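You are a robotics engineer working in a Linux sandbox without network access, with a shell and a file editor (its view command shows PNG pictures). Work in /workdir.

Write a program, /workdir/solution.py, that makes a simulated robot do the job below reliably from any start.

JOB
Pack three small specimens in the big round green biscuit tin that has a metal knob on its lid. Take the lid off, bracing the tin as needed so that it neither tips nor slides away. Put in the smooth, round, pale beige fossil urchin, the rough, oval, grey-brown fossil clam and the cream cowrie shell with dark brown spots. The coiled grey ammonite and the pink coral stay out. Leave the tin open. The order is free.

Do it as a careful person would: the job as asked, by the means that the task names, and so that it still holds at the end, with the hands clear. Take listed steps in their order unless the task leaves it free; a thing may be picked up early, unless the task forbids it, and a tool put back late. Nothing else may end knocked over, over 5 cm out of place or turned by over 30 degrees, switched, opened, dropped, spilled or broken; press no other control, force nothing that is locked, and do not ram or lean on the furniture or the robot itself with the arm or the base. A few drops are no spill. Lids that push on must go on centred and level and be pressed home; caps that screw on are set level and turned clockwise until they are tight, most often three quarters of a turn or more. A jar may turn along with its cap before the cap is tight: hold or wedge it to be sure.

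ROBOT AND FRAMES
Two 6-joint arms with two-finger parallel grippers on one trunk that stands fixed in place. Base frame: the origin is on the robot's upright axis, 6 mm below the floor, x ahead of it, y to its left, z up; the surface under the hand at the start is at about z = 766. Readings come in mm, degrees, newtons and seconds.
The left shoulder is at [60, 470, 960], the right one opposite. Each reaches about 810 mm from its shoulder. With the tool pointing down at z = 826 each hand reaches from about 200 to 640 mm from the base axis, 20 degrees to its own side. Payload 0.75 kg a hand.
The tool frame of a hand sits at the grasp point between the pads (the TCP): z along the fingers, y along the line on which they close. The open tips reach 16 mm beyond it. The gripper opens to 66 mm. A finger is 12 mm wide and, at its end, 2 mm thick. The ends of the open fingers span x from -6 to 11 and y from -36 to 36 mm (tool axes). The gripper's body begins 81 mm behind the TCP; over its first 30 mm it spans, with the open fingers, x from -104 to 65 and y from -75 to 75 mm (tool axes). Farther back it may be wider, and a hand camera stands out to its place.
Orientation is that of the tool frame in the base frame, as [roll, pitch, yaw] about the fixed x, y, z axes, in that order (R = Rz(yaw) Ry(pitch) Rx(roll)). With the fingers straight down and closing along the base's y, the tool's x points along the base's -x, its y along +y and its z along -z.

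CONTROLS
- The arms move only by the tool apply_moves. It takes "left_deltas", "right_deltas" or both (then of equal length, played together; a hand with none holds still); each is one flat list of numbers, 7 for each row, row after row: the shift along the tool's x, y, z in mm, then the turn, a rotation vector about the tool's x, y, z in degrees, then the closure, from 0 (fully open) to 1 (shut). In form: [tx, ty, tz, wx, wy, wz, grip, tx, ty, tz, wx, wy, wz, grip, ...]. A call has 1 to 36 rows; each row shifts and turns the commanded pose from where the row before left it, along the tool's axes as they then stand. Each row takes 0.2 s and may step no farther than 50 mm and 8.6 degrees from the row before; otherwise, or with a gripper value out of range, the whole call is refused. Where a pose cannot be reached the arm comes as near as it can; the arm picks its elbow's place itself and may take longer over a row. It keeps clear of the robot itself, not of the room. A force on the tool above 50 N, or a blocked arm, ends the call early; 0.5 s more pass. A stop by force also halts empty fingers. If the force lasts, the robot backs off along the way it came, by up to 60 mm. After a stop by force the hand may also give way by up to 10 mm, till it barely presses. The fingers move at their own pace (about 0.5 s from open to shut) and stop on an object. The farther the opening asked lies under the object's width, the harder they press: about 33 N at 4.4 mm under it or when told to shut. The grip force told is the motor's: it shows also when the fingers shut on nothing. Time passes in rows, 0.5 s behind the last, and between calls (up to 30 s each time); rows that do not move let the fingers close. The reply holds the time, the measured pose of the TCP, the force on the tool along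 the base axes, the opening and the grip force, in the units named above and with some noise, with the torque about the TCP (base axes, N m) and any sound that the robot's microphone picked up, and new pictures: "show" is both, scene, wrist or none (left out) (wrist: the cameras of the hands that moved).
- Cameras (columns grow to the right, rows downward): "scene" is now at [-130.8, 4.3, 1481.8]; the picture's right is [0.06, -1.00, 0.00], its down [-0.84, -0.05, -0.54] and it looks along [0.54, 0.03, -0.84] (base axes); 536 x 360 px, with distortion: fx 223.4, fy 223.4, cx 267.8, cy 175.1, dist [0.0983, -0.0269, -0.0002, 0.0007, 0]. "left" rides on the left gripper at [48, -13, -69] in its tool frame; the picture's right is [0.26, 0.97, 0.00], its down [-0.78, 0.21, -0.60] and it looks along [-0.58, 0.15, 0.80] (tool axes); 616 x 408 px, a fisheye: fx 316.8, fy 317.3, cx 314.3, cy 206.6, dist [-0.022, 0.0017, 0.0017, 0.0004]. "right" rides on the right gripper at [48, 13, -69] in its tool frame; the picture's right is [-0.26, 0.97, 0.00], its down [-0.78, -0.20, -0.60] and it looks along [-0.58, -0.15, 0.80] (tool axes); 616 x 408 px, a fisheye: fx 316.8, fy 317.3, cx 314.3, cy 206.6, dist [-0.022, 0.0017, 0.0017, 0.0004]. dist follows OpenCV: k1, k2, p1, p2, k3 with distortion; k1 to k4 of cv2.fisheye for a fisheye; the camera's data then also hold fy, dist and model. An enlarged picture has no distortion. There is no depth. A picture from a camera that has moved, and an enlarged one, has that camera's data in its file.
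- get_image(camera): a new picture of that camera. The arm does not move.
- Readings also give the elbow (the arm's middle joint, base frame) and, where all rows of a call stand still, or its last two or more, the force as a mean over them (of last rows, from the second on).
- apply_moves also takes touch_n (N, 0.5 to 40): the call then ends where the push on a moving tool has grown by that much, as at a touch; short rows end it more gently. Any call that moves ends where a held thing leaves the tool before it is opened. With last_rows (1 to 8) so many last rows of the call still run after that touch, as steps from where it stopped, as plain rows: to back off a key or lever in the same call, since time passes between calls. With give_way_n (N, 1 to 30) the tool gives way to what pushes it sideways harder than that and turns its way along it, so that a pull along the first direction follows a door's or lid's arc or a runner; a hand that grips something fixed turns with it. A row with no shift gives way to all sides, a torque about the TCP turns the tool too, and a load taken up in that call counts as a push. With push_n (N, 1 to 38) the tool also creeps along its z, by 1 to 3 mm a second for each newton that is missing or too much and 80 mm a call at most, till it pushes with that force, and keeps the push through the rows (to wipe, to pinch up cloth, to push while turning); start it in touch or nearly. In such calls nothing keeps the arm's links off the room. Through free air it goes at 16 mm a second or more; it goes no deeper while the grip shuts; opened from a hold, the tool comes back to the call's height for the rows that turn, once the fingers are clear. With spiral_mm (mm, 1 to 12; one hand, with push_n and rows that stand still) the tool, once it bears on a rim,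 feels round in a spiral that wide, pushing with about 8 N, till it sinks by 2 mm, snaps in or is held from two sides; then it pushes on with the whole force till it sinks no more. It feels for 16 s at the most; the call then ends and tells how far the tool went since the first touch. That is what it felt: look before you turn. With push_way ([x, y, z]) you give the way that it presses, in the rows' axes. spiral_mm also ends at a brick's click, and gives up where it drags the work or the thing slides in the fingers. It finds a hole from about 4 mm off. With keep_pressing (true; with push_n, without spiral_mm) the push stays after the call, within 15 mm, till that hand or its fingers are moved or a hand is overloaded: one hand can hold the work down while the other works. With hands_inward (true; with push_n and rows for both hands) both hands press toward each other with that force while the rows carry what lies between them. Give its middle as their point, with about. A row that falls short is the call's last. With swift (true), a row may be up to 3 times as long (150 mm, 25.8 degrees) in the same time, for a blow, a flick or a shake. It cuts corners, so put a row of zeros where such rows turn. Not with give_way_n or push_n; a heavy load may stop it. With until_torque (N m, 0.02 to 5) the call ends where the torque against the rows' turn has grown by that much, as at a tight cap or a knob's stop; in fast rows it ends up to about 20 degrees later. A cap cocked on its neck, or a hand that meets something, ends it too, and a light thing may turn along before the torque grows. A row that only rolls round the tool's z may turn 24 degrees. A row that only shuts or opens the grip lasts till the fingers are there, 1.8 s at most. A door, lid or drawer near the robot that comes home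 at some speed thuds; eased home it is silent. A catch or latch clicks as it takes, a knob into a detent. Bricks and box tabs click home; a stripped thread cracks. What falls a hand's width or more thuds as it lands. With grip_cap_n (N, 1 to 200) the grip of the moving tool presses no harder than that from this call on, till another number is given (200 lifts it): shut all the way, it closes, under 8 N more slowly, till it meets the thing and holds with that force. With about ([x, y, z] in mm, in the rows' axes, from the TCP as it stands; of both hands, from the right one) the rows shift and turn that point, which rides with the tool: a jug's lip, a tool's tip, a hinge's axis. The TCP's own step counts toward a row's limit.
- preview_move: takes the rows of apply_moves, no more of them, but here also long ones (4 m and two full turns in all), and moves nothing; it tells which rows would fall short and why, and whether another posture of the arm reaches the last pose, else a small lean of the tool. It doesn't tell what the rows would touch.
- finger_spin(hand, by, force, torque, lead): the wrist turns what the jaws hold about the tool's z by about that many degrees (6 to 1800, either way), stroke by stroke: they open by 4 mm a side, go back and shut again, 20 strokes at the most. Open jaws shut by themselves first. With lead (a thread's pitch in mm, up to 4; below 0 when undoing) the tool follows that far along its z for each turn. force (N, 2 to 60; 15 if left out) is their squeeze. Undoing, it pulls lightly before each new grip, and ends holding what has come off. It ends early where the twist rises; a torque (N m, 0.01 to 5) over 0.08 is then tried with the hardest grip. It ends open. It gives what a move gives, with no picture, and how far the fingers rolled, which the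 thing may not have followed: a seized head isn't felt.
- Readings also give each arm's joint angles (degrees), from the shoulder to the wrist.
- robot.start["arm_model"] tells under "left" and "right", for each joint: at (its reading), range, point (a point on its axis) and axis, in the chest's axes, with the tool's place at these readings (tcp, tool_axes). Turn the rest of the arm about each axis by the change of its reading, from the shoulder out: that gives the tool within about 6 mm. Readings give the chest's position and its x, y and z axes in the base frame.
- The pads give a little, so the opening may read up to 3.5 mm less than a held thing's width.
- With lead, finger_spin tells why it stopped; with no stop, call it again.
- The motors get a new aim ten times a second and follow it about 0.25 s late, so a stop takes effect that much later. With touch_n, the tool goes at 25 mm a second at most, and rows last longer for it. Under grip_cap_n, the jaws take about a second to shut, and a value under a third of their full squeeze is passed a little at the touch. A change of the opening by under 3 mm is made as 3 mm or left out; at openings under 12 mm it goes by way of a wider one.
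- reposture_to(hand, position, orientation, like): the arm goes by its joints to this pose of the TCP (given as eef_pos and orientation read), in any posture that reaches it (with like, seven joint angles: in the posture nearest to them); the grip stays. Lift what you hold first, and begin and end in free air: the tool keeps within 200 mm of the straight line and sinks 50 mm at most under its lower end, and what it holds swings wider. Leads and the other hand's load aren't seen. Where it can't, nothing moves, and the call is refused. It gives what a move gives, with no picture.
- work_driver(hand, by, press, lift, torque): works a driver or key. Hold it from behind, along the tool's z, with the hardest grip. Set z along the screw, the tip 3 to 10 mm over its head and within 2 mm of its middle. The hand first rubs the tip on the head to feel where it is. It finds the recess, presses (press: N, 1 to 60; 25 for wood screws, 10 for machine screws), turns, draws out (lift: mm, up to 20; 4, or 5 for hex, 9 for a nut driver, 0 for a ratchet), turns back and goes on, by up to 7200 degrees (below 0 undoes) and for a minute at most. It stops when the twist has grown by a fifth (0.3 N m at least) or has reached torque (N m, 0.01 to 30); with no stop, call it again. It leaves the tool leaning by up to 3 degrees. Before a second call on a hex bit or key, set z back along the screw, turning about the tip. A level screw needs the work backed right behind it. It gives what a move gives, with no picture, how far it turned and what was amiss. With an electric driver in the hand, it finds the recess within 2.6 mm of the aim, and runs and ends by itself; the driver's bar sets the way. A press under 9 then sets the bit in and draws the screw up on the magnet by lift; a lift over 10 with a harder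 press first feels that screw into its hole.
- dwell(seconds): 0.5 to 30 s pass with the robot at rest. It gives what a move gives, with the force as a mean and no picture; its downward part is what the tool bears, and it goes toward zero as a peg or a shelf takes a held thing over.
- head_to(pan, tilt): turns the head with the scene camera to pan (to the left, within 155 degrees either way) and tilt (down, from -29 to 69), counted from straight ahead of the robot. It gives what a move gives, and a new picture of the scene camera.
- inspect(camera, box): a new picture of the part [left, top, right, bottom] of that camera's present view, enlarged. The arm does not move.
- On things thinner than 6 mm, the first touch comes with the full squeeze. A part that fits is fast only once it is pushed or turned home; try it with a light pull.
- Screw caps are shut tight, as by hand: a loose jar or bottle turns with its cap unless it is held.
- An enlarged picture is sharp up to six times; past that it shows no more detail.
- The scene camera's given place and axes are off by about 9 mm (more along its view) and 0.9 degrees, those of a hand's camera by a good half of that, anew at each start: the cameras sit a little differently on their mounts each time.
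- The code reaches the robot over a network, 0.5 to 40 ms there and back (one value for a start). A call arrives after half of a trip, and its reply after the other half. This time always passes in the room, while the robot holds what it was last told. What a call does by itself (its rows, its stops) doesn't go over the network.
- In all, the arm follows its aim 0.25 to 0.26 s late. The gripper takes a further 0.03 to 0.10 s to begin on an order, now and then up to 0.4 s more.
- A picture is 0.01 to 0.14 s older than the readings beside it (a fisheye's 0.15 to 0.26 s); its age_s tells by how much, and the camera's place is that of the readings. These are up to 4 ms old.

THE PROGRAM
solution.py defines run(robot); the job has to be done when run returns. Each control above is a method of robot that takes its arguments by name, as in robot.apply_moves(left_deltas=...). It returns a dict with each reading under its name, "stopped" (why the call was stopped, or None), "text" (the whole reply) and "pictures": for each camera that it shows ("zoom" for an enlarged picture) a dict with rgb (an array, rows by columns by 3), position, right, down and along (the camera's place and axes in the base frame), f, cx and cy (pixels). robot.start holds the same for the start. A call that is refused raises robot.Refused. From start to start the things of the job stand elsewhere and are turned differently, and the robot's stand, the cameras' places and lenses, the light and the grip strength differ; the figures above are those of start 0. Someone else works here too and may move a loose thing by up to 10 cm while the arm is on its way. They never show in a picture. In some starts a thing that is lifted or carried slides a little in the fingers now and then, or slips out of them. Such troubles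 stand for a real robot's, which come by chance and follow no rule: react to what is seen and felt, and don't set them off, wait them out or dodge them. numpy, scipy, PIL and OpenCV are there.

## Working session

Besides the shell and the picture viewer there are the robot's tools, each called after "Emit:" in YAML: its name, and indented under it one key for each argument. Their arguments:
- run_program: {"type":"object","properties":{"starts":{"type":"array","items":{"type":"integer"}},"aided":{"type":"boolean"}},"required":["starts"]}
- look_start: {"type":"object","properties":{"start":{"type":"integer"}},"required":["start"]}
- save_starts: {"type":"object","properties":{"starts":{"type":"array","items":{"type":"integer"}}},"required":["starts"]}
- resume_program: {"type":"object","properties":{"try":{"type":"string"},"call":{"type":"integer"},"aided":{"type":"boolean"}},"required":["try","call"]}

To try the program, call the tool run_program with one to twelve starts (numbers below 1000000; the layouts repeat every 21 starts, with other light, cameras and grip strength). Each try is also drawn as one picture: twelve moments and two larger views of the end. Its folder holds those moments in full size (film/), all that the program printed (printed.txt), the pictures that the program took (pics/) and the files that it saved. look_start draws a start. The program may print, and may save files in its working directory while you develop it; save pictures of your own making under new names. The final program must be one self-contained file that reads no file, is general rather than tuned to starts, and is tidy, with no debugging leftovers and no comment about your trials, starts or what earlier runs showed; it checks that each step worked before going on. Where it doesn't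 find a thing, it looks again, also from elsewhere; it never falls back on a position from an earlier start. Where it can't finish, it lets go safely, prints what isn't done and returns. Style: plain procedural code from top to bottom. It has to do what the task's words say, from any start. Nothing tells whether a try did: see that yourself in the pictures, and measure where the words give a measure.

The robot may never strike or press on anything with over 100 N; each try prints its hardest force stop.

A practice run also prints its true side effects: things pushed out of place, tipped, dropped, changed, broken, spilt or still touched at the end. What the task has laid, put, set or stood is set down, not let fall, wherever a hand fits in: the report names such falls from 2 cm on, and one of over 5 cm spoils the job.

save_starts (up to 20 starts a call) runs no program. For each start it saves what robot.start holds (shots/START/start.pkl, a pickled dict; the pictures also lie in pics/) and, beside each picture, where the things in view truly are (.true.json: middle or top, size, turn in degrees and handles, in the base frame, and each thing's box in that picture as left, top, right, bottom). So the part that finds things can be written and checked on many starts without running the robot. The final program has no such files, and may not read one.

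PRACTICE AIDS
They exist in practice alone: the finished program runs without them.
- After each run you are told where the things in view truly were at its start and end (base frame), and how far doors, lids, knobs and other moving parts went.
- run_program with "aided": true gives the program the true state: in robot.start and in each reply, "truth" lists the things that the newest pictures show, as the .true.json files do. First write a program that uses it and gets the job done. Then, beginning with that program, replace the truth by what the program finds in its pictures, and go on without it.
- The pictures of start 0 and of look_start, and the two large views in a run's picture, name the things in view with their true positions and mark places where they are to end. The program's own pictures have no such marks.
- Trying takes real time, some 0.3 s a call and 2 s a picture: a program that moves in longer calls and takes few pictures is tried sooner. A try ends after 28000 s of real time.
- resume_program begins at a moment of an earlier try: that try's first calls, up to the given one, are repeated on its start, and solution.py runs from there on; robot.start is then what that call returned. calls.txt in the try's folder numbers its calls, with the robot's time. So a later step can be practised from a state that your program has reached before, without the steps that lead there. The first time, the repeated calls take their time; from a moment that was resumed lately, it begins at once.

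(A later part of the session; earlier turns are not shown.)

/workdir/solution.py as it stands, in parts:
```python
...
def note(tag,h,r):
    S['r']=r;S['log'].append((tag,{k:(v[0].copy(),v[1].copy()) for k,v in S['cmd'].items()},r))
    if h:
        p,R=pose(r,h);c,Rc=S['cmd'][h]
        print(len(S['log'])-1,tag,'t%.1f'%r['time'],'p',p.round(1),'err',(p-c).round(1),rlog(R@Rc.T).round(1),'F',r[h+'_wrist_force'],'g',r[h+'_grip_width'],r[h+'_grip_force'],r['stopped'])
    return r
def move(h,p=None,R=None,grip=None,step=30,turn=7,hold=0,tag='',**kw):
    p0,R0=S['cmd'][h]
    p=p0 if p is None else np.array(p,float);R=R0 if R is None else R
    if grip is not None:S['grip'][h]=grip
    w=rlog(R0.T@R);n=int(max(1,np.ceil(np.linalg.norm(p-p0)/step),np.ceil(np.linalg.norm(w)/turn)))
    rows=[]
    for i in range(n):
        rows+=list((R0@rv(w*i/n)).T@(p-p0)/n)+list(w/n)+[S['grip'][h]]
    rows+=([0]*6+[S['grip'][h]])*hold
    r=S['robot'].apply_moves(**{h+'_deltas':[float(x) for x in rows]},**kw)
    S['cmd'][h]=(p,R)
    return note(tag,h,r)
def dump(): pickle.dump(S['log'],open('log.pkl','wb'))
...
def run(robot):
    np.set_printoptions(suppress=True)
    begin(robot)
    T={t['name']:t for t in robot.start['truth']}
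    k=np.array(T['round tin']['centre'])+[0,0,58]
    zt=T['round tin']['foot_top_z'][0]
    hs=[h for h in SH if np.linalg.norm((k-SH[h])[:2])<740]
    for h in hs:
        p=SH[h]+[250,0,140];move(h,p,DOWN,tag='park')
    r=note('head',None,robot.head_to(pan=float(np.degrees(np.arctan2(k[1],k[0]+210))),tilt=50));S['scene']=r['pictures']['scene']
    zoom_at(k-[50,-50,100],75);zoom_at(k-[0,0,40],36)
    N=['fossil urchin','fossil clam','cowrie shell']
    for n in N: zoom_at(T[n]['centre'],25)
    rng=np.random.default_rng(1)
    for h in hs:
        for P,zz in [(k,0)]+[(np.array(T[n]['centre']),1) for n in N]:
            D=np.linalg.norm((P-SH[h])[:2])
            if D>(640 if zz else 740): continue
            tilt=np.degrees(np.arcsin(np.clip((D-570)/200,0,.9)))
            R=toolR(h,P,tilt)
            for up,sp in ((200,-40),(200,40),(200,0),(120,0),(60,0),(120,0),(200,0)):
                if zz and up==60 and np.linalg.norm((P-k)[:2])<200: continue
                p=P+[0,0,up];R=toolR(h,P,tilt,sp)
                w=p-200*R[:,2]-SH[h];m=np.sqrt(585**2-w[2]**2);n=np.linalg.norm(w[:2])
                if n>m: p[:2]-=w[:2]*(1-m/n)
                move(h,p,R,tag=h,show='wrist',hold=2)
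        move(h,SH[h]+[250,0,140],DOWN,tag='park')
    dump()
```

```bash
cd /workdir/dev; cat > c1_geom.py <<'E'
"""Open the round green biscuit tin and pack the urchin, the clam and the cowrie in it.

Lengths are in mm, angles in degrees.  An "aim" is a true pose of a hand: [x, y, z, tilt, lean, spin], with the
tool tilted away from its shoulder, leant sideways and spun about its own axis.  One Kalman filter, fed with
outlines traced in the pictures, holds the desk's height, the things, and the errors of the arms and cameras.
"""
import cv2
import numpy as np
from scipy.ndimage import map_coordinates
from scipy.optimize import minimize
from scipy.spatial.transform import Rotation

SHOULDER = {"left": np.array([60.0, 470.0, 960.0]), "right": np.array([60.0, -470.0, 960.0])}
UPPER_ARM, UPPER_ARM_BEND, FOREARM, HAND = 305.87, 11.23, 300.0, 199.7
JOINT_LOW = np.array([-170.0, -100.0, 16.0, -85.0, -100.0, -172.0])
JOINT_HIGH = np.array([170.0, 69.8, 172.0, 85.0, 123.0, 172.0])
JOINT_PLAY = np.array([0.1, 1.1, 0.4, 0.15, 0.3, 0.3])
TOOL_DOWN = np.diag([-1.0, 1.0, -1.0])
TOOL_AHEAD = np.array([[0.0, 0.0, 1.0], [0.0, 1.0, 0.0], [-1.0, 0.0, 0.0]])
UP = np.array([0.0, 0.0, 1.0])
FULL_OPENING = 66.0
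TIP_OUTLINE = np.array([[17.4, 39.5, -15.0], [8.7, 32.6, 15.8], [-1.2, 32.6, 15.8], [-10.5, 34.9, -15.0]])


# ---------------------------------------------------------------- geometry and kinematics

def unit(v):
    return v / np.linalg.norm(v, axis=-1, keepdims=True)


def turn(x=0.0, y=0.0, z=0.0):
    """Rotation matrix of a rotation vector in degrees."""
    return cv2.Rodrigues(np.radians(np.array([x, y, z], float)))[0]


def circle(count):
    angle = np.arange(count) * 2 * np.pi / count
    return np.c_[np.cos(angle), np.sin(angle)]


def ring(radius, z, count=96):
    return np.c_[radius * circle(count), np.full(count, z)]


def bearing(v):
    return np.degrees(np.arctan2(v[1], v[0]))


def apart(a, b):
    """Distance seen from above."""
    return np.linalg.norm(np.asarray(a)[..., :2] - np.asarray(b)[..., :2], axis=-1)


def wrap(angle, period=360.0):
    return (angle + period / 2) % period - period / 2


def forward(hand, q):
    waist = turn(z=q[0])
    forearm = waist @ turn(y=q[1] + q[2] - 90)
    axes = forearm @ turn(x=q[3]) @ turn(y=q[4]) @ turn(x=q[5]) @ TOOL_AHEAD
    elbow = SHOULDER[hand] + waist @ turn(y=q[1] + UPPER_ARM_BEND) @ UP * UPPER_ARM
    return elbow + FOREARM * forearm[:, 0] + HAND * axes[:, 2], axes


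def inverse(hand, place, axes, damping=0.1):
    """Joint angles for a tool pose; the damping keeps the forearm from rolling over when the wrist is straight."""
    along = axes[:, 2]
    for _ in range(2):
        wrist = place - HAND * along - SHOULDER[hand]
        span = np.clip(np.linalg.norm(wrist), 50.0, UPPER_ARM + FOREARM - 1e-6)
        lift = np.arccos((span ** 2 + UPPER_ARM ** 2 - FOREARM ** 2) / (2 * span * UPPER_ARM))
        bend = np.arccos((span ** 2 - UPPER_ARM ** 2 - FOREARM ** 2) / (2 * UPPER_ARM * FOREARM))
        shoulder = 90 - UPPER_ARM_BEND - np.degrees(lift + np.arctan2(wrist[2], np.hypot(wrist[0], wrist[1])))
        elbow = UPPER_ARM_BEND + np.degrees(bend)
        forearm = turn(z=bearing(wrist)) @ turn(y=shoulder + elbow - 90)
        t = forearm.T @ axes[:, 2]
        roll = np.arctan2(-t[1] * t[2], t[2] ** 2 + damping ** 2)
        pitch = np.degrees(np.arctan2(t[1] * np.sin(roll) - t[2] * np.cos(roll), t[0]))
        flange = forearm @ turn(x=np.degrees(roll)) @ turn(y=pitch)
        along = flange[:, 0]
    spin = bearing((flange.T @ axes[:, 1])[1:])
    return np.array([bearing(wrist), shoulder, elbow, np.degrees(roll), pitch, spin])


def aim_axes(hand, aim):
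    return turn(z=bearing(aim[:3] - SHOULDER[hand])) @ turn(y=-aim[3]) @ turn(x=aim[4]) @ turn(z=aim[5]) @ TOOL_DOWN


def aim_of(hand, place, axes):
    local = turn(z=-bearing(place - SHOULDER[hand])) @ axes @ TOOL_DOWN
    return np.r_[place, Rotation.from_matrix(local).as_euler("YXZ", degrees=True) * [-1, 1, 1]]


def read_pose(reply, hand):
    axes = Rotation.from_euler("xyz", reply[hand + "_orientation"], degrees=True).as_matrix()
    return np.array(reply[hand + "_eef_pos"], float), axes


def read_joints(reply, hand):
    return inverse(hand, *read_pose(reply, hand), damping=0.005)


# ---------------------------------------------------------------- the filter

def believe(job, name, mean, spread):
    """Start a block of unknowns in the filter, or start it anew."""
    if name not in job["slots"]:
        job["slots"][name] = len(job["x"]) + np.arange(len(mean))
        job["x"] = np.pad(job["x"], (0, len(mean)))
        job["cov"] = np.pad(job["cov"], (0, len(mean)))
    slots = job["slots"][name]
    job["x"][slots] = mean
    job["cov"][slots, :] = job["cov"][:, slots] = 0.0
    doubt(job, name, spread)


def doubt(job, name, spread):
    """Add uncertainty to the first unknowns of a block."""
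    slots = job["slots"][name][:len(spread)]
    job["cov"][slots, slots] += np.square(spread)


def known(job, name, x=None):
    return (job["x"] if x is None else x)[job["slots"][name]]


def desk_height(job, x=None):
    return known(job, "desk", x)[0]


def fitted(job, names, misfit, noise, weight):
    """Robust iterated Kalman update: the new state and covariance, how surprising the step is, and what is left."""
    slots = np.concatenate([job["slots"][name] for name in names])
    prior, cross = job["x"], job["cov"][:, slots]
    cov = cross[slots]
    x = prior.copy()
    for tolerance in (30.0, 4.0, 1.5, 1.0):
        left = misfit(x)
        slope = np.array([misfit(x + 0.02 * step) - left for step in np.eye(len(x))[slots]]).T / 0.02
        trust = weight / noise ** 2 / (1 + (left / (tolerance * noise)) ** 2) ** 2 / len(left)
        information = slope.T @ (trust[:, None] * slope)
        gain = np.linalg.inv(np.eye(len(slots)) + information @ cov)
        pull = gain @ slope.T @ (trust * (slope @ (x - prior)[slots] - left))
        x = prior + cross @ pull
    new_cov = job["cov"] - cross @ gain @ information @ cross.T
    return x, (new_cov + new_cov.T) / 2, float(np.sqrt(pull @ cov @ pull)), misfit(x)


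def true_pose(job, hand, q, x=None):
    """Where the tool truly is at these joint readings: base shift and turn, joint offsets, tool shift and turn."""
    error = known(job, hand, x)
    place, axes = forward(hand, q + error[6:12])
    base = turn(*error[3:6])
    place = SHOULDER[hand] + error[:3] + base @ (place + axes @ error[12:15] - SHOULDER[hand])
    return place, base @ axes @ turn(*error[15:18])


def joints_for(job, hand, aim):
    """The joint readings at which the tool truly is at this aim."""
    error = known(job, hand)
    base = turn(*error[3:6])
    axes = base.T @ aim_axes(hand, aim) @ turn(*error[15:18]).T
    place = SHOULDER[hand] + base.T @ (aim[:3] - error[:3] - SHOULDER[hand]) - axes @ error[12:15]
    return inverse(hand, place, axes) - error[6:12]


def reachable(job, hand, aim, spare=1.0):
    q = joints_for(job, hand, aim)
    return bool(np.all(q > JOINT_LOW + spare * np.array([5, 5, 12, 25, 5, 4]))
                and np.all(q < JOINT_HIGH - spare * np.array([5, 2.5, 10, 25, 5, 4])))


def hand_pose(job, hand):
    return true_pose(job, hand, read_joints(job["now"], hand))


def hand_aim(job, hand):
    return aim_of(hand, *hand_pose(job, hand))


def opening(job, hand):
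    return job["now"][hand + "_grip_width"]


E
cat > c2_move.py <<'E'
# ---------------------------------------------------------------- moving

def play(job, hand, steps, **options):
    """Play rows of shifts and turns; False if the call was cut short."""
    arm = job["arms"][hand]
    for first in range(0, len(steps), 36):
        rows = [float(v) for step in steps[first:first + 36] for v in (*step, arm["closure"])]
        reply = job["now"] = job["robot"].apply_moves(**{hand + "_deltas": rows}, **options)
        if reply["stopped"] or "out of reach" in reply["text"]:
            arm["command"] = read_pose(reply, hand)
            return False
    return True


def steps_to(arm, place, axes):
    """Rows that take the commanded pose on to this one."""
    old_place, old_axes = arm["command"]
    twist = np.degrees(Rotation.from_matrix(old_axes.T @ axes).as_rotvec())
    count = int(max(np.linalg.norm(place - old_place) / 48, np.linalg.norm(twist) / 8.3)) + 1
    arm["command"] = (place, axes)
    return [np.r_[(old_axes @ turn(*twist * i / count)).T @ (place - old_place), twist] / count for i in range(count)]


def move(job, hand, *aims, pace=35.0, free=True):
    """Go through the aims at about pace mm a row, leading each joint by the lag that it has shown in free air."""
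    arm = job["arms"][hand]
    corners = np.array([hand_aim(job, hand), *aims], float)
    legs = np.diff(corners, axis=0)
    lengths = np.maximum(np.linalg.norm(legs[:, :3], axis=1), 5 * np.linalg.norm(legs[:, 3:], axis=1))
    marks = np.r_[0, np.cumsum(lengths + 1e-6)]
    count = int(marks[-1] / pace) + 3
    speeds = np.minimum(np.minimum(np.arange(1, count + 1) / 2, np.arange(count, 0, -1) ** 2 / 9), 1)
    q, way, steps = read_joints(job["now"], hand), arm["way"], []
    for mark in marks[-1] * np.cumsum(speeds) / speeds.sum():
        goal = joints_for(job, hand, np.array([np.interp(mark, marks, column) for column in corners.T]))
        moving = abs(goal - q) > 0.08
        way, q = np.where(moving, np.sign(goal - q), way), np.where(moving, goal, q)
        command = np.clip(goal + arm["sag"] + way * arm["play"], JOINT_LOW, JOINT_HIGH)
        steps += steps_to(arm, *forward(hand, command))
    arrived = play(job, hand, steps + [np.zeros(6)])
    if arrived and free:
        extra = np.clip(command - read_joints(job["now"], hand) - arm["sag"] - way * arm["play"], -1.5, 1.5)
        wider = np.clip(arm["play"] + (way != arm["way"]) * way * extra / 2, 0.3 * JOINT_PLAY, 1.8 * JOINT_PLAY)
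        arm["sag"] = np.clip(arm["sag"] + extra - way * (wider - arm["play"]), -2.5, 2.5)
        arm["play"] = wider
    arm["way"] = way
    doubt(job, hand, np.full(3, 0.3 + min(marks[-1], 400) / 400))
    return arrived


def settle(job, hand, aim, within=1.5, pace=20.0):
    """Move to the aim and correct what is left over."""
    for _ in range(4):
        if not move(job, hand, aim, pace=pace):
            return False
        if np.linalg.norm(hand_pose(job, hand)[0] - aim[:3]) < within:
            break
    return True


def set_opening(job, hand, width, **options):
    job["arms"][hand]["closure"] = float(np.clip(1 - width / FULL_OPENING, 0, 1))
    play(job, hand, [np.zeros(6)] * 4, **options)
    return opening(job, hand)


def raised(aim, by):
    return aim + np.r_[0, 0, by, 0, 0, 0]


def at_height(aim, z):
    return raised(aim, z - aim[2])


E
cat > c3_cam.py <<'E'
# ---------------------------------------------------------------- cameras

def lens_factor(cam, r):
    terms = cam["dist"][:4] if cam["fisheye"] else cam["dist"][:2]
    return 1 + sum(k * r ** (2 * i + 2) for i, k in enumerate(terms))


def to_pixels(cam, rays):
    """Pixels of rays given in the camera's own axes."""
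    side = np.hypot(rays[..., 0], rays[..., 1]) + 1e-9
    r = np.arctan2(side, rays[..., 2])
    if not cam["fisheye"]:
        r = np.tan(np.minimum(r, 1.08))
    return rays[..., :2] * (r * lens_factor(cam, r) / side)[..., None] * cam["focal"] + cam["centre"]


def camera_pose(job, cam, x=None):
    """The camera's true place and axes."""
    if cam["by"] == "scene":
        error = known(job, "scene", x)
        return cam["place"] + cam["axes"] @ error[:3], cam["axes"] @ turn(*error[3:])
    place, axes = true_pose(job, cam["by"], cam["joints"], x)
    return place + axes @ (cam["place"] + job["arms"][cam["by"]]["mount"]), axes @ cam["axes"]


def project(job, cam, points):
    place, axes = camera_pose(job, cam)
    return to_pixels(cam, (points - place) @ axes)


def blot(mask, pixels, margin):
    """Clear the convex hull of these pixels, and a margin round it, from a mask."""
    hull = cv2.convexHull(np.clip(pixels, -5000, 5000).astype(np.int32))
    cv2.fillConvexPoly(mask, hull, 0)
    cv2.polylines(mask, [hull], True, 0, 2 * int(margin) + 1)


def camera_of(job, by, picture):
    """A picture with its camera's data; a hand camera's place and axes are kept in the tool frame."""
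    cam = {"by": by, "rgb": np.ascontiguousarray(picture["rgb"], np.uint8),
           "place": np.array(picture["position"], float),
           "axes": np.array([picture["right"], picture["down"], picture["along"]], float).T,
           "focal": np.array([picture["f"], picture.get("fy", picture["f"])], float),
           "centre": np.array([picture["cx"], picture["cy"]], float),
           "dist": picture.get("dist", ()), "fisheye": picture.get("model") == "fisheye"}
    cam["clear"] = np.pad(np.ones(np.array(cam["rgb"].shape[:2]) - 4, np.uint8), 2)
    if by != "scene":
        place, axes = read_pose(job["now"], by)
        cam.update(place=axes.T @ (cam["place"] - place), axes=axes.T @ cam["axes"], joints=read_joints(job["now"], by))
        rows, columns = np.indices(cam["clear"].shape)
        cam["clear"][np.hypot(columns - cam["centre"][0], rows - cam["centre"][1]) > 1.03 * cam["focal"][0]] = 0
        for finger in fingers(opening(job, by)):
            blot(cam["clear"], to_pixels(cam, (finger - cam["place"] - job["arms"][by]["mount"]) @ cam["axes"]), 5)
    return cam


def snap(job, by):
    return camera_of(job, by, job["robot"].get_image(camera=by)["pictures"][by])


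def zoom(job, point, reach):
    """An enlarged scene picture that shows about reach mm to all sides of a point."""
    cam = job["scene"]
    size = np.array(cam["rgb"].shape[1::-1])
    place, axes = camera_pose(job, cam)
    half = size * np.clip(reach * cam["focal"][0] / max((point - place) @ axes[:, 2], 1.0) / size[1], 1 / 16, 0.5)
    middle = np.clip(project(job, cam, point), half, size - half)
    box = [int(v) for v in np.r_[middle - half, middle + half]]
    return camera_of(job, "scene", job["robot"].inspect(camera="scene", box=box)["pictures"]["zoom"])


def fingers(width):
    """Points on the two fingers, in the tool frame."""
    z = np.linspace(16, -81, 15)
    levels = [-81, -55, -40, -15, 16]
    front, back = np.interp(z, levels, [26, 30, 27, 18, 9]), np.interp(z, levels, [-24, -24, -19, -11, -2])
    inner = np.full(len(z), width / 2)
    outer = inner + np.interp(z, levels, [24, 24, 20, 11, 2])
    finger = np.vstack([np.c_[x, y, z] for x in (front, back) for y in (inner, outer)])
    return finger, finger * [1, -1, 1]


def calibrate_mount(job, hand, cams):
    """Find how far the hand camera sits from its given place, by where the open fingertips show."""
    share = np.linspace(0.15, 0.85, 10)[:, None]
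    tips = [np.vstack([a + share * (b - a) for a, b in zip(line, line[1:])])
            for line in (TIP_OUTLINE, TIP_OUTLINE * [1, -1, 1])]
    cam, outward = cams[0], []
    for tip in tips:
        pixels = to_pixels(cam, (tip - cam["place"]) @ cam["axes"])
        normals = unit(np.gradient(pixels.reshape(3, -1, 2), axis=1).reshape(-1, 2))[:, ::-1] * [1, -1]
        outward.append(normals * np.sign(np.sum((pixels - pixels.mean(0)) * normals, axis=1))[:, None])
    points, outward = np.vstack(tips), np.vstack(outward)
    picture = cv2.GaussianBlur(np.mean([c["rgb"].max(axis=2) for c in cams], axis=0), (0, 0), 0.8)

    def contrast(shift, gap):
        pixels = to_pixels(cam, (points - cam["place"] - shift[..., None, :]) @ cam["axes"])
        outer, inner = (map_coordinates(picture, (pixels + side * outward).T[::-1], order=1).T for side in (gap, -gap))
        return np.arcsinh((outer - inner) / 15).mean(axis=-1)

    shifts = np.mgrid[-14:14.1:0.8, -12:12.1:0.8, -18:18.1:1.2].reshape(3, -1).T
    best = shifts[np.argmax(contrast(shifts, 2.5))]
    simplex = best + np.vstack([np.zeros(3), 0.6 * np.eye(3)])
    fit = minimize(lambda shift: -contrast(shift, 1.2), best, method="Nelder-Mead", options={"initial_simplex": simplex})
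    job["arms"][hand]["mount"] = fit.x
    return -fit.fun


E
cat > c4_outline.py <<'E'
# ---------------------------------------------------------------- shapes and their outlines

BALL = np.vstack([ring(np.cos(a), np.sin(a), 36) for a in np.radians(np.arange(-84, 85, 12))])
KNOB_RISE, LID_SKIRT, LID_OVERHANG = 15.0, 15.0, 3.0
SPECIMENS = {"urchin": (47.0, 43.5, 31.5), "clam": (55.5, 49.0, 24.0), "cowrie": (58.0, 37.0, 26.0)}


def specimen_body(job, name, x=None):
    """Middle, half sizes and heading of a specimen, kept as [x, y, stretch cos, stretch sin, radius, half height]."""
    px, py, cos, sin, radius, half_height = known(job, name, x)
    stretch = np.hypot(cos, sin)
    middle = np.array([px, py, desk_height(job, x) + half_height])
    return middle, np.array([radius + stretch, radius - stretch, half_height]), bearing([cos, sin]) / 2


def lid_pose(job, x=None):
    """Middle of the lid's top and its axes; the lid is kept as a shift and a tilt from its seat on the tin."""
    px, py, _, height = known(job, "tin", x)
    lid = known(job, "lid", x)
    return np.array([px, py, desk_height(job, x) + height + 1]) + lid[:3], turn(lid[3], lid[4])


def knob_place(job, x=None):
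    top, axes = lid_pose(job, x)
    return top + axes @ known(job, "knob", x)[:3]


def shape_points(job, name, x=None):
    """Points whose convex hull is the named shape."""
    if name in SPECIMENS:
        middle, half, heading = specimen_body(job, name, x)
        return middle + (BALL * half) @ turn(z=heading).T
    px, py, radius, height = known(job, "tin", x)
    foot = ring(radius, desk_height(job, x) + 1) + [px, py, 0]
    rim = foot + (height - 1) * UP
    if name in ("tin", "rim"):
        return rim if name == "rim" else np.vstack([foot, rim])
    top, axes = lid_pose(job, x)
    if name == "knob":
        r = known(job, "knob", x)[3]
        return knob_place(job, x) + np.vstack([ring(r - 2.2, 4), ring(r, 1), ring(r, -1), ring(r - 2.2, -4)]) @ axes.T
    radius += LID_OVERHANG
    lid = top + np.vstack([ring(radius - 2, 0), ring(radius, -2.5), ring(radius - 1, -LID_SKIRT)]) @ axes.T
    return lid if name == "lid" else np.vstack([foot, lid])


def shape_unknowns(name):
    if name in SPECIMENS:
        return ["desk", name]
    return ["desk", "tin"] + {"tin": [], "rim": [], "knob": ["lid", "knob"]}.get(name, ["lid"])


def tones(rgb, blur=1.0):
    """Log brightness and two log colour ratios."""
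    logs = np.log(cv2.GaussianBlur(rgb.astype(np.float32), (0, 0), blur) + 8)
    return np.dstack([logs.mean(axis=2), 1.5 * (logs[..., 2] - logs[..., 0]), 2 * (logs[..., 1] - logs[..., 0])])


def resampled(cam, pixels):
    pixels = pixels.astype(np.float32)
    return (cv2.remap(cam["rgb"], pixels, None, cv2.INTER_LINEAR, borderMode=cv2.BORDER_REPLICATE),
            cv2.remap(cam["clear"], pixels, None, cv2.INTER_NEAREST))


def view_of(job, cam, points, margin):
    """The part of a picture round these points, as a pinhole camera that faces them would see it."""
    place, axes = camera_pose(job, cam)
    middle = (points.mean(axis=0) - place) @ axes
    distance = np.linalg.norm(middle)
    right = unit(np.cross([0, 1, 0], middle))
    facing = np.c_[right, np.cross(middle / distance, right), middle / distance]
    rays = (points - place) @ axes @ facing
    extent = distance * np.max(np.linalg.norm(rays[:, :2], axis=1) / np.maximum(rays[:, 2], 0.4 * distance))
    grain = max(distance / cam["focal"][0], 0.4, extent / 160)
    half = int((1.2 * extent + margin) / grain) + 8
    grid = np.mgrid[-half:half + 1, -half:half + 1][::-1].transpose(1, 2, 0) * grain
    rgb, clear = resampled(cam, to_pixels(cam, np.dstack([grid, np.full(grid.shape[:2], distance)]) @ facing.T))
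    return {"cam": cam, "facing": facing, "focal": distance / grain, "half": half, "grain": grain,
            "rgb": rgb, "clear": clear}


def in_view(job, view, points, x=None):
    place, axes = camera_pose(job, view["cam"], x)
    rays = (points - place) @ (axes @ view["facing"])
    return rays[:, :2] / np.maximum(rays[:, 2:], 5.0) * view["focal"] + view["half"]


def outline_of(pixels, count):
    """Evenly spaced points on the convex hull of some pixels, and the outward normals there."""
    hull = cv2.convexHull(pixels.astype(np.float32))[:, 0].astype(float)
    hull = np.vstack([hull, hull[:1]])
    marks = np.r_[0, np.cumsum(np.linalg.norm(np.diff(hull, axis=0), axis=1))]
    points = np.column_stack([np.interp(np.arange(count) * marks[-1] / count, marks, column) for column in hull.T])
    normals = unit(np.roll(points, -1, axis=0) - np.roll(points, 1, axis=0))[:, ::-1] * [1, -1]
    return points, normals * np.sign(np.sum((points - points.mean(axis=0)) * normals))


def edge_maps(rgb, slack):
    """For 16 directions, how clearly an edge runs across each within slack pixels (0 to 1)."""
    picture = tones(rgb)
    gx, gy = cv2.Sobel(picture, -1, 1, 0) / 8, cv2.Sobel(picture, -1, 0, 1) / 8
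    xx, xy, yy = (np.sum(a * b, axis=2) for a, b in ((gx, gx), (gx, gy), (gy, gy)))
    slopes = [np.sqrt(np.maximum(c * c * xx + 2 * c * s * xy + s * s * yy, 0)) for c, s in circle(32)[:16].tolist()]
    edges = [np.maximum(slopes[i] - slopes[i - 8], 0) for i in range(16)]
    disc = cv2.getStructuringElement(cv2.MORPH_ELLIPSE, (2 * slack + 1, 2 * slack + 1))
    return [cv2.dilate(edge / (edge + 0.03), disc) for edge in edges]


def outline_scores(edges, clear, offsets, normals):
    """For each pixel, how well the outline fits the visible edges when its middle lies there."""
    total, seen = np.zeros((2, *clear.shape), np.float32)
    for offset, normal in zip(np.round(offsets), normals):
        shift = np.array([[1, 0, -offset[0]], [0, 1, -offset[1]]])
        visible = cv2.warpAffine(clear, shift, clear.shape[::-1], flags=cv2.INTER_NEAREST)
        edge = edges[int(round(bearing(normal) / 11.25)) % 16]
        total += visible * cv2.warpAffine(edge, shift, clear.shape[::-1], flags=cv2.INTER_NEAREST)
        seen += visible
    hidden = 0.25 * (len(offsets) - seen)
    return cv2.GaussianBlur((total + 0.3 * hidden) / (seen + hidden), (0, 0), 1.0)


def trace(view, points, normals, band):
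    """Follow the strongest smooth edge within band pixels of an outline: its points, and which of them show."""
    offsets = np.arange(-band, band + 0.1, 0.33)
    grid = (points[:, None] + normals[:, None] * offsets[:, None]).astype(np.float32)
    picture = cv2.GaussianBlur(view["rgb"].astype(np.float32), (0, 0), 0.8)
    strip = cv2.remap(picture, grid, None, cv2.INTER_CUBIC, borderMode=cv2.BORDER_REPLICATE)
    change = np.gradient(strip, 0.33, axis=1) / (strip.mean(axis=1, keepdims=True) + 8)
    strength = np.sqrt(change.mean(axis=2) ** 2 + 12 * change.var(axis=2))
    clear = cv2.remap(view["clear"], grid, None, cv2.INTER_NEAREST) > 0
    visible = clear[:, abs(offsets) < 3].all(axis=1)
    gain = strength / (strength + 0.08) * clear * visible[:, None] - 0.1 * (offsets / band) ** 2
    bend = 0.1 * (offsets[:, None] - offsets) ** 2
    count, best, back = len(points), np.zeros(len(offsets)), []
    for i in range(2 * count):
        options = best - bend
        back.append(options.argmax(axis=1))
        best = options.max(axis=1) + gain[i % count]
    k, path = best.argmax(), np.zeros(count, int)
    for i in range(2 * count - 1, count // 2 - 1, -1):
        path[i % count], k = k, back[i][k]
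    each = np.arange(count)
    return grid[each, path].astype(float), visible & clear[each, path] & (strength[each, path] > 0.015)


def outside(pixels, points):
    """How far the points lie outside the convex hull of some pixels."""
    ways = circle(120).T
    return np.max(points @ ways - np.max(pixels @ ways, axis=0), axis=1)


def measure(job, cam, name, search, least=0.62):
    """Trace a shape within search mm of where it is expected and feed the filter; the view if it was found."""
    points = shape_points(job, name)
    view = view_of(job, cam, points, search)
    hide_behind_tin(job, view, name)
    grain, half = view["grain"], view["half"]
    outline, normals = outline_of(in_view(job, view, points), 96)
    band = max(4.0, 0.22 * min(np.ptp(outline, axis=0).mean() / 2, 45 / grain))
    scores = outline_scores(edge_maps(view["rgb"], int(band / 2.5) + 1), view["clear"], outline[::3] - half, normals[::3])
    scores[np.hypot(*(np.indices(scores.shape) - half)) > search / grain + 1] = 0
    _, score, _, best = cv2.minMaxLoc(scores)
    edge, shows = trace(view, outline + best - half, normals, band)
    view.update(score=score, edge=edge, shows=shows)
    if score < least or shows.mean() < 0.35:
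        return report(job, view, name, None)

    def misfit(x):
        return grain * outside(in_view(job, view, shape_points(job, name, x), x), edge[shows])

    noise = np.hypot(0.9, 0.7 * grain)
    unknowns = shape_unknowns(name) + [cam["by"]]
    before = job["cov"].copy()
    x, cov, surprise, left = fitted(job, unknowns, misfit, noise, 4 * shows.mean())
    view.update(surprise=surprise)
    if surprise > 5.5 and name != "knob":
        doubt(job, *((name, [40, 40, 4, 4]) if name in SPECIMENS else ("lid" if name == "lid" else "tin", [40, 40])))
        x, cov, surprise, left = fitted(job, unknowns, misfit, noise, 4 * shows.mean())
        job["cov"] = before
    view.update(left=left)
    if surprise > 5.5 or np.mean(abs(left) < 1.5 * noise) < 0.65:
        return report(job, view, name, None)
    job["x"], job["cov"] = x, cov
    return report(job, view, name, view)


def hide_behind_tin(job, view, name):
    """Mark what the tin covers of a specimen's view as not seen."""
    if name not in SPECIMENS:
        return
    tin, eye, middle = known(job, "tin"), camera_pose(job, view["cam"])[0], known(job, name)
    if apart(middle, tin) < tin[2]:
        beyond = np.ones_like(view["clear"])
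        blot(beyond, in_view(job, view, shape_points(job, "rim")), 0)
        if eye[2] > desk_height(job) + tin[3] + 40:
            view["clear"][beyond > 0] = 0
    elif (eye[:2] - middle[:2]) @ (tin[:2] - middle[:2]) > 0.3 * apart(middle, tin) ** 2:
        blot(view["clear"], in_view(job, view, shape_points(job, "tin")), 3)


E
cat > dbg.py <<'E'

# ================= practice harness
import pickle, traceback, types, json
DBG = {"log": [], "lines": [], "views": [], "truth": {}, "job": None}
NAMES = {"urchin": "fossil urchin", "clam": "fossil clam", "cowrie": "cowrie shell", "tin": "round tin", "shut tin": "round tin", "rim": "round tin", "lid": "lid", "knob": "lid"}
np.set_printoptions(suppress=True, precision=1, linewidth=200)
def say(*a): DBG["lines"].append("%3d " % (len(DBG["log"]) - 1) + " ".join(("%.2f" % x if isinstance(x, (float, np.floating)) else str(x)) for x in a))
def report(job, view, name, result):
    DBG["job"] = job
    im = view["rgb"][..., ::-1].copy(); im[view["clear"] == 0] = im[view["clear"] == 0] // 2 + np.array([60, 0, 0], np.uint8)
    k = 190 / im.shape[0]; im = cv2.resize(im, (190, 190), interpolation=cv2.INTER_AREA)
    for p, s in zip(view["edge"], view["shows"]):
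        if s: cv2.circle(im, tuple(int(v) for v in (p + .5) * k), 0, (0, 0, 255) if result else (255, 255, 0), -1)
    cv2.putText(im, "%d %s %s %.2f" % (len(DBG["log"]) - 1, view["cam"]["by"][0], name, view["score"]), (2, 12), 0, .42, (255, 255, 255))
    DBG["views"].append(im)
    t = DBG["truth"].get(NAMES.get(name)); err = ""
    if t:
        if name in SPECIMENS:
            m, h, y = specimen_body(job, name); err = "err %s size %s yaw %.0f" % (m - t["centre"], 2 * h - t["size"], wrap(y - t["yaw"], 180))
        elif name in ("lid", "knob"): err = "err %s knob %s" % (knob_place(job) - t["handles"][0], known(job, "knob"))
        else: err = "err %s r,h %s" % (known(job, "tin")[:2] - t["centre"][:2], known(job, "tin")[2:])
        err += " desk %.1f" % (desk_height(job) - DBG["desk"])
    say("  see", view["cam"]["by"], name, "OK" if result else "FAIL", "sc %.2f vis %.2f sur %.1f res %.2f" % (view["score"], view["shows"].mean(), view.get("surprise", 0), np.median(abs(view.get("left", 0)))), err)
    return result
def take_truth(r):
    for t in r.get("truth", []):
        if "size" in t: DBG["truth"][t["name"]] = t
        if t["name"] == "round tin": DBG.setdefault("desk", t["foot_top_z"][0])
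def pack_reply(r):
    r = dict(r); r["pictures"] = {k: dict(p, rgb=cv2.imencode(".png", np.ascontiguousarray(p["rgb"]), [cv2.IMWRITE_PNG_COMPRESSION, 1])[1]) for k, p in r.get("pictures", {}).items()}
    return r
def proxy(robot):
    P = types.SimpleNamespace(start=robot.start, Refused=robot.Refused)
    DBG["log"].append(("start", {}, pack_reply(robot.start))); take_truth(robot.start)
    def mk(n):
        def f(**kw):
            r = getattr(robot, n)(**kw); DBG["log"].append((n, kw, pack_reply(r))); take_truth(r)
            odd = [l for l in r["text"].split("\n") if not l.startswith(("time", "left_", "right_", "chest", "head", "left joints", "right joints"))]
            if n == "apply_moves" and (odd or r["stopped"]): say("!!", r["stopped"], [o for o in odd if o != r["stopped"]])
            return r
        return f
    for n in ("apply_moves", "get_image", "inspect", "head_to", "dwell", "reposture_to", "preview_move"): setattr(P, n, mk(n))
    return P
_move, _run, _open = move, run, set_opening
def move(job, hand, *aims, **kw):
    ok = _move(job, hand, *aims, **kw); DBG["job"] = job
    say("move", hand[0], "t%.0f" % job["now"]["time"], np.array(aims[-1]).round(0), "off", hand_aim(job, hand) - aims[-1], "F", np.array(job["now"][hand + "_wrist_force"]).round(0), "g", opening(job, hand))
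    return ok
def set_opening(job, hand, width, **kw):
    w = _open(job, hand, width, **kw); say("grip", hand[0], float(width), "->", w, job["now"][hand + "_grip_force"]); return w
def run(robot):
    try: _run(proxy(robot))
    except Exception:
        say(traceback.format_exc()); raise
    finally:
        pickle.dump(DBG["log"], open("log.pkl", "wb")); open("dbg.txt", "w").write("\n".join(DBG["lines"]) + "\n")
        V = DBG["views"]
        for i in range(0, len(V), 50):
            v = V[i:i + 50]; v += [np.zeros_like(V[0])] * (-len(v) % 10)
            cv2.imwrite("views%d.png" % (i // 50), np.vstack([np.hstack(v[j:j + 10]) for j in range(0, len(v), 10)]))
E
cat > e3.py <<'E'
def new_job(robot):
    job = {"robot": robot, "now": robot.start, "x": np.zeros(0), "cov": np.zeros((0, 0)), "slots": {}, "arms": {}}
    believe(job, "desk", [763.0], [8.0])
    believe(job, "scene", np.zeros(6), [6, 6, 9, 0.7, 0.7, 0.7])
    for hand in SHOULDER:
        believe(job, hand, np.zeros(18), [4] * 3 + [1] * 3 + [0.7, 1.2, 1.2, 2, 2, 2] + [8] * 3 + [1] * 3)
        job["arms"][hand] = {"command": read_pose(robot.start, hand), "closure": 0.0, "mount": np.zeros(3),
                             "sag": np.zeros(6), "play": JOINT_PLAY.copy(), "way": np.zeros(6)}
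    return job
def run(robot):
    job=new_job(robot);T=DBG['truth'];tin=np.array(T['round tin']['centre'])
    believe(job,'tin',[tin[0],tin[1],98,85],[15,15,3,3]);believe(job,'lid',np.zeros(5),[.5,.5,.5,.1,.1]);believe(job,'knob',[0,0,15,10],[1,1,1.5,.7])
    for n,(a,b,c) in SPECIMENS.items():
        t=T[NAMES[n]];y=np.radians(2*t['yaw'])
        believe(job,n,[*t['centre'][:2],(a-b)/4*np.cos(y),(a-b)/4*np.sin(y),(a+b)/4,c/2],[15,15,2,2,1.5,1.2])
    h='left' if apart(tin,SHOULDER['left'])<800 else 'right'
    cams={k:[camera_of(job,k,robot.start['pictures'][k])] for k in SHOULDER}
    for k in SHOULDER:
        a=hand_aim(job,k);a[:2]=SHOULDER[k][:2]+260*unit(a[:2]-SHOULDER[k][:2]);a[2]=1030;a[3:]=0
        move(job,k,a);cams[k].append(snap(job,k));say('mount',calibrate_mount(job,k,cams[k]),job['arms'][k]['mount'])
    r=job['now']=robot.head_to(pan=float(bearing(tin+[150,0,0])),tilt=50);job['scene']=camera_of(job,'scene',r['pictures']['scene'])
    zoom(job,tin+[-60,120,-40],330)
    c=zoom(job,tin,140);measure(job,c,'shut tin',40);measure(job,c,'knob',6)
    for n in SPECIMENS: measure(job,zoom(job,specimen_body(job,n)[0],80),n,30)
    D=apart(tin,SHOULDER[h]);tilt=max(5,np.degrees(np.arcsin((D-575)/200)))
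    def aim(up,back=0,spin=0,tilt=tilt):
        a=np.r_[knob_place(job),tilt,0,spin];a[:3]-=aim_axes(h,a)@[3.8,0,8];a[:2]-=back*unit(a[:2]-SHOULDER[h][:2]);return raised(a,up)
    def look():
        c=snap(job,h);measure(job,c,'shut tin',40);measure(job,c,'knob',6)
        for n in SPECIMENS:
            u=project(job,c,specimen_body(job,n)[0])
            if 0<u[0]<616 and 0<u[1]<408 and c['clear'][int(u[1]),int(u[0])]: measure(job,c,n,30)
    for a in ((150,250,0,0),(130,100,-30,5),(100,30),(40,0)):
        move(job,h,aim(*a));look()
    settle(job,h,aim(25));look()
    settle(job,h,aim(0),pace=8);look()
    set_opening(job,h,0);snap(job,h)
    g=hand_aim(job,h)
    for up in (5,12,25,50):
        move(job,h,raised(g,up),pace=6,free=False);zoom(job,tin+[0,0,40],140);say(T['lid'],T['round tin'])
    for w in (22,):
        move(job,h,raised(g,2),pace=6,free=False);set_opening(job,h,66);zoom(job,tin+[0,0,40],140);say(T['lid'],T['round tin'])
    move(job,h,aim(100,30))
    if abs(tin[1]-80)<1:
      for sp in (0,-90):
        move(job,h,np.array([330,0,1150,90,0,sp+35.]));c=zoom(job,np.array([290,70,1150.]),120);p,R=hand_pose(job,h)
        pickle.dump((c,camera_pose(job,c),p,R),open('grip%d.pkl'%sp,'wb'))
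E
cat c1_geom.py c2_move.py c3_cam.py c4_outline.py e3.py dbg.py > ../solution.py
```

```text
(no output)
```

Emit:
run_program:
  starts: [0]
  aided: true

```text
start 0: the program ran to its end; ended at 44 s after 42 calls; force stops 0; side effects: none; picture: runs/006_start0/film.png
truly, at the start (base frame, mm): round tin middle [519.0, 80.0, 808.0], turned -86.0 degrees; fossil urchin middle [315.0, 35.0, 781.0], turned 70.0 degrees; fossil clam middle [305.0, 154.0, 777.0], turned 62.0 degrees; cowrie shell middle [287.0, 233.0, 779.0], turned 28.0 degrees; lid middle [519.0, 80.0, 854.0], turned -86.0 degrees
truly, at the end (base frame, mm): round tin middle [519.0, 80.0, 808.0], turned -86.0 degrees; fossil urchin middle [315.0, 35.0, 781.0], turned 70.0 degrees; fossil clam middle [305.0, 154.0, 777.0], turned 62.0 degrees; cowrie shell middle [287.0, 233.0, 779.0], turned 28.0 degrees; door bolt middle [404.0, -409.0, 1039.0], slid to 0.0 (shut 0.0, open 18.0); lid middle [519.0, 80.0, 855.0], turned -86.0 degrees
truly, parts that move: right table drawer slides from 0 (shut) to 290 (open) mm: 0 at the start, 0 to 0 on the way, 0 at the end; door bolt slides from 0 (shut) to 18 (open) mm: 0 at the start, 0 to 0 on the way, 0 at the end; specimen scale tare button slides from 0 (shut) to 2 (open) mm: -0 at the start, -0 to -0 on the way, -0 at the end; ink pad lid turns from 0 (shut) to 172 (open) degrees: 153.8 at the start, 153.8 to 153.8 on the way, 153.8 at the end
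```

```bash
cd /workdir; cat $(ls -d runs/*_start0 | tail -1)/dbg.txt | sed -e 's/  */ /g' -e "s/'size'[^]]*], //g" -e "s/'name': //g" | cut -c1-250
```

```text
 1 move l t2 [ 266. 311. 1030. 0. 0. 0.] off [-0.8 1.6 1.6 0.3 -0. -0.6] F [ 9. -8. 5.] g 66.00
 2 mount 2.30 [ 0.9 1.1 -10.3]
 3 move r t6 [ 183. -241. 1030. 0. 0. 0.] off [-0.7 -1.4 2.2 1.2 -0.1 0.1] F [3. 9. 2.] g 66.00
 4 mount 1.67 [ 0.8 -3.6 -2.8]
 7 see scene shut tin OK sc 0.89 vis 1.00 sur 1.3 res 0.24 err [ 3.1 12.8] r,h [98.5 85.8] desk -0.7
 7 see scene knob OK sc 0.80 vis 1.00 sur 0.1 res 0.31 err [ 2.8 12.6 0.9] knob [-0. -0. 15. 10.1] desk -0.7
 8 see scene urchin OK sc 0.81 vis 1.00 sur 0.6 res 0.20 err [-1.3 6.4 -0. ] size [2.3 2.2 1.5] yaw -14 desk -0.8
 9 see scene clam OK sc 0.79 vis 1.00 sur 0.7 res 0.29 err [-2.5 6.5 0.1] size [2.3 0.2 0.9] yaw -5 desk -0.9
 10 see scene cowrie OK sc 0.88 vis 1.00 sur 0.8 res 0.64 err [-4.1 4.7 -0.3] size [ 1.7 -0.2 0.2] yaw -2 desk -0.4
 11 move l t9 [ 333. 244. 1025. 0. 0. 0.] off [-1.4 -1.1 -2.8 -0.5 -0. 0.7] F [-10. 9. -7.] g 66.00
 12 see left shut tin OK sc 0.87 vis 0.79 sur 0.5 res 0.35 err [4.2 6.7] r,h [98.3 85.7] desk -1.1
 12 see left knob OK sc 0.90 vis 1.00 sur 0.4 res 0.40 err [4.2 6.4 1.3] knob [-0. -0. 15.1 10. ] desk -0.6
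 12 see left clam OK sc 0.88 vis 1.00 sur 1.0 res 0.42 err [-1.3 5. -0.9] size [ 1.9 -0.1 0.6] yaw -5 desk -1.6
 12 see left cowrie OK sc 0.85 vis 0.77 sur 0.3 res 0.88 err [-3.2 4.2 -1.5] size [ 2.1 -0.3 0.1] yaw -2 desk -1.6
 13 move l t12 [ 447. 147. 1005. 5. 0. -30.] off [ 2.1 2.2 -4. -0.4 0.1 -0.4] F [-17. 15. -7.] g 66.00
 14 see left shut tin OK sc 0.87 vis 0.82 sur 0.6 res 0.31 err [3. 6.9] r,h [98.1 86.3] desk -1.3
 14 see left knob OK sc 0.90 vis 1.00 sur 0.8 res 0.33 err [3.7 6. 1.5] knob [ 0.1 -0.2 15.2 9.9] desk -1.0
 14 see left urchin OK sc 0.90 vis 1.00 sur 1.1 res 0.33 err [ 0.2 2.9 -1.3] size [2.4 2. 0.4] yaw -15 desk -1.5
 15 move l t14 [500. 103. 976. 8. 0. 0.] off [-1.1 -2.5 -0.2 -0.4 0.1 0. ] F [-24. 21. -8.] g 66.00
 16 see left shut tin OK sc 0.81 vis 0.53 sur 0.7 res 0.39 err [2.4 5. ] r,h [97.9 86.7] desk -1.6
 16 see left knob OK sc 0.88 vis 1.00 sur 0.3 res 0.19 err [2.8 4.9 1.3] knob [ 0.3 -0.1 15.2 9.8] desk -1.5
 17 move l t16 [524. 83. 916. 8. 0. 0.] off [ 1.1 -1.3 2.1 0.5 -0. 0.1] F [-23. 19. -4.] g 66.00
 18 see left shut tin OK sc 0.76 vis 0.43 sur 0.6 res 0.49 err [1.8 4.7] r,h [97.5 86.8] desk -1.2
 18 see left knob OK sc 0.88 vis 1.00 sur 0.3 res 0.19 err [2.2 4.8 1.6] knob [ 0.3 -0. 15.1 9.7] desk -1.3
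 19 move l t17 [523. 83. 901. 8. 0. 0.] off [ -1.8 0.7 -13.4 -1. -0. 0.1] F [ 29. -27. 1.] g 66.00
 20 move l t18 [523. 83. 901. 8. 0. 0.] off [-0. -0.5 2. -0.2 -0. 0. ] F [ 19. -17. -0.] g 66.00
 21 move l t20 [523. 83. 901. 8. 0. 0.] off [ 0.4 -0.3 -0.9 0.1 0.1 0. ] F [ 29. -26. 2.] g 66.00
 22 see left shut tin OK sc 0.75 vis 0.39 sur 0.4 res 0.30 err [1.7 4.8] r,h [97.4 86.9] desk -1.0
 22 see left knob OK sc 0.89 vis 1.00 sur 0.1 res 0.13 err [2. 4.7 1.9] knob [ 0.3 -0. 15. 9.6] desk -1.1
 23 move l t22 [523. 83. 876. 8. 0. 0.] off [-0.9 0.5 0.6 0.1 -0. -0. ] F [ 29. -25. -0.] g 66.00
 24 see left shut tin OK sc 0.75 vis 0.35 sur 0.3 res 0.32 err [1.5 4.7] r,h [97.3 86.9] desk -0.6
 24 see left knob OK sc 0.89 vis 1.00 sur 0.2 res 0.16 err [1.9 4.7 2.3] knob [ 0.3 -0. 14.9 9.6] desk -0.7
 25 !! None ['heard: pop']
 25 grip l 0.00 -> 20.20 33.30
 27 move l t25 [522. 84. 882. 8. -0. -0.] off [-0.5 0. -0.9 -0.2 0. 0. ] F [-7. 6. -8.] g 20.20
 28 {'lid', 'centre': [518.0, 80.0, 858.0], 'yaw': -86.0, 'tilt': 0, 'foot_top_z': [841.0, 875.0], 'handles': [[518.0, 80.0, 871.0]]} {'round tin', 'centre': [519.0, 80.0, 808.0], 'yaw': -86.0, 'tilt': 0, 'foot_top_z': [766.0, 851.0]}
 29 move l t26 [522. 84. 889. 8. -0. -0.] off [-0.2 0.1 -0.3 -0.2 0. 0. ] F [-7. 6. -9.] g 20.20
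 30 {'lid', 'centre': [519.0, 80.0, 866.0], 'yaw': -86.0, 'tilt': 0, 'foot_top_z': [849.0, 882.0], 'handles': [[519.0, 80.0, 878.0]]} {'round tin', 'centre': [519.0, 80.0, 808.0], 'yaw': -86.0, 'tilt': 0, 'foot_top_z': [766.0, 851.0]}
 31 move l t28 [522. 84. 902. 8. -0. -0.] off [ 0.7 -1.6 1.5 0.3 -0.2 0. ] F [-26. 22. -5.] g 20.20
 32 {'lid', 'centre': [520.0, 78.0, 880.0], 'yaw': -86.0, 'tilt': 0, 'foot_top_z': [862.0, 898.0], 'handles': [[520.0, 78.0, 893.0]]} {'round tin', 'centre': [519.0, 80.0, 808.0], 'yaw': -86.0, 'tilt': 0, 'foot_top_z': [766.0, 851.0]}
 33 move l t30 [522. 84. 927. 8. -0. -0.] off [ 0.9 -1.2 3.3 0.4 -0.2 -0.2] F [-8. 7. -2.] g 20.20
 34 {'lid', 'centre': [520.0, 78.0, 907.0], 'yaw': -86.0, 'tilt': 1, 'foot_top_z': [889.0, 925.0], 'handles': [[520.0, 78.0, 920.0]]} {'round tin', 'centre': [519.0, 80.0, 808.0], 'yaw': -86.0, 'tilt': 0, 'foot_top_z': [766.0, 851.0]}
 35 move l t33 [522. 84. 879. 8. -0. -0.] off [ 0.8 0.1 -0.8 0. -0.2 -0.3] F [ 24. -20. 0.] g 20.20
 36 grip l 66.00 -> 66.00 0.10
 37 {'lid', 'centre': [519.0, 80.0, 855.0], 'yaw': -86.0, 'tilt': 0, 'foot_top_z': [838.0, 872.0], 'handles': [[519.0, 80.0, 868.0]]} {'round tin', 'centre': [519.0, 80.0, 808.0], 'yaw': -86.0, 'tilt': 0, 'foot_top_z': [766.0, 851.0]}
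 38 move l t37 [500. 102. 977. 8. 0. 0.] off [ 2.5 -0.4 -2. -0.2 -0.1 -0.1] F [-1. 0. -9.] g 66.00
 39 move l t40 [ 330. 0. 1150. 90. 0. 35.] off [-4.5 8.3 4.8 1.1 0. -0.1] F [ 2. -2. 6.] g 66.00
 41 move l t44 [ 330. 0. 1150. 90. 0. -55.] off [-2.5 3.6 -4.6 -0.5 0. -0.3] F [-5. 11. -3.] g 66.00
```

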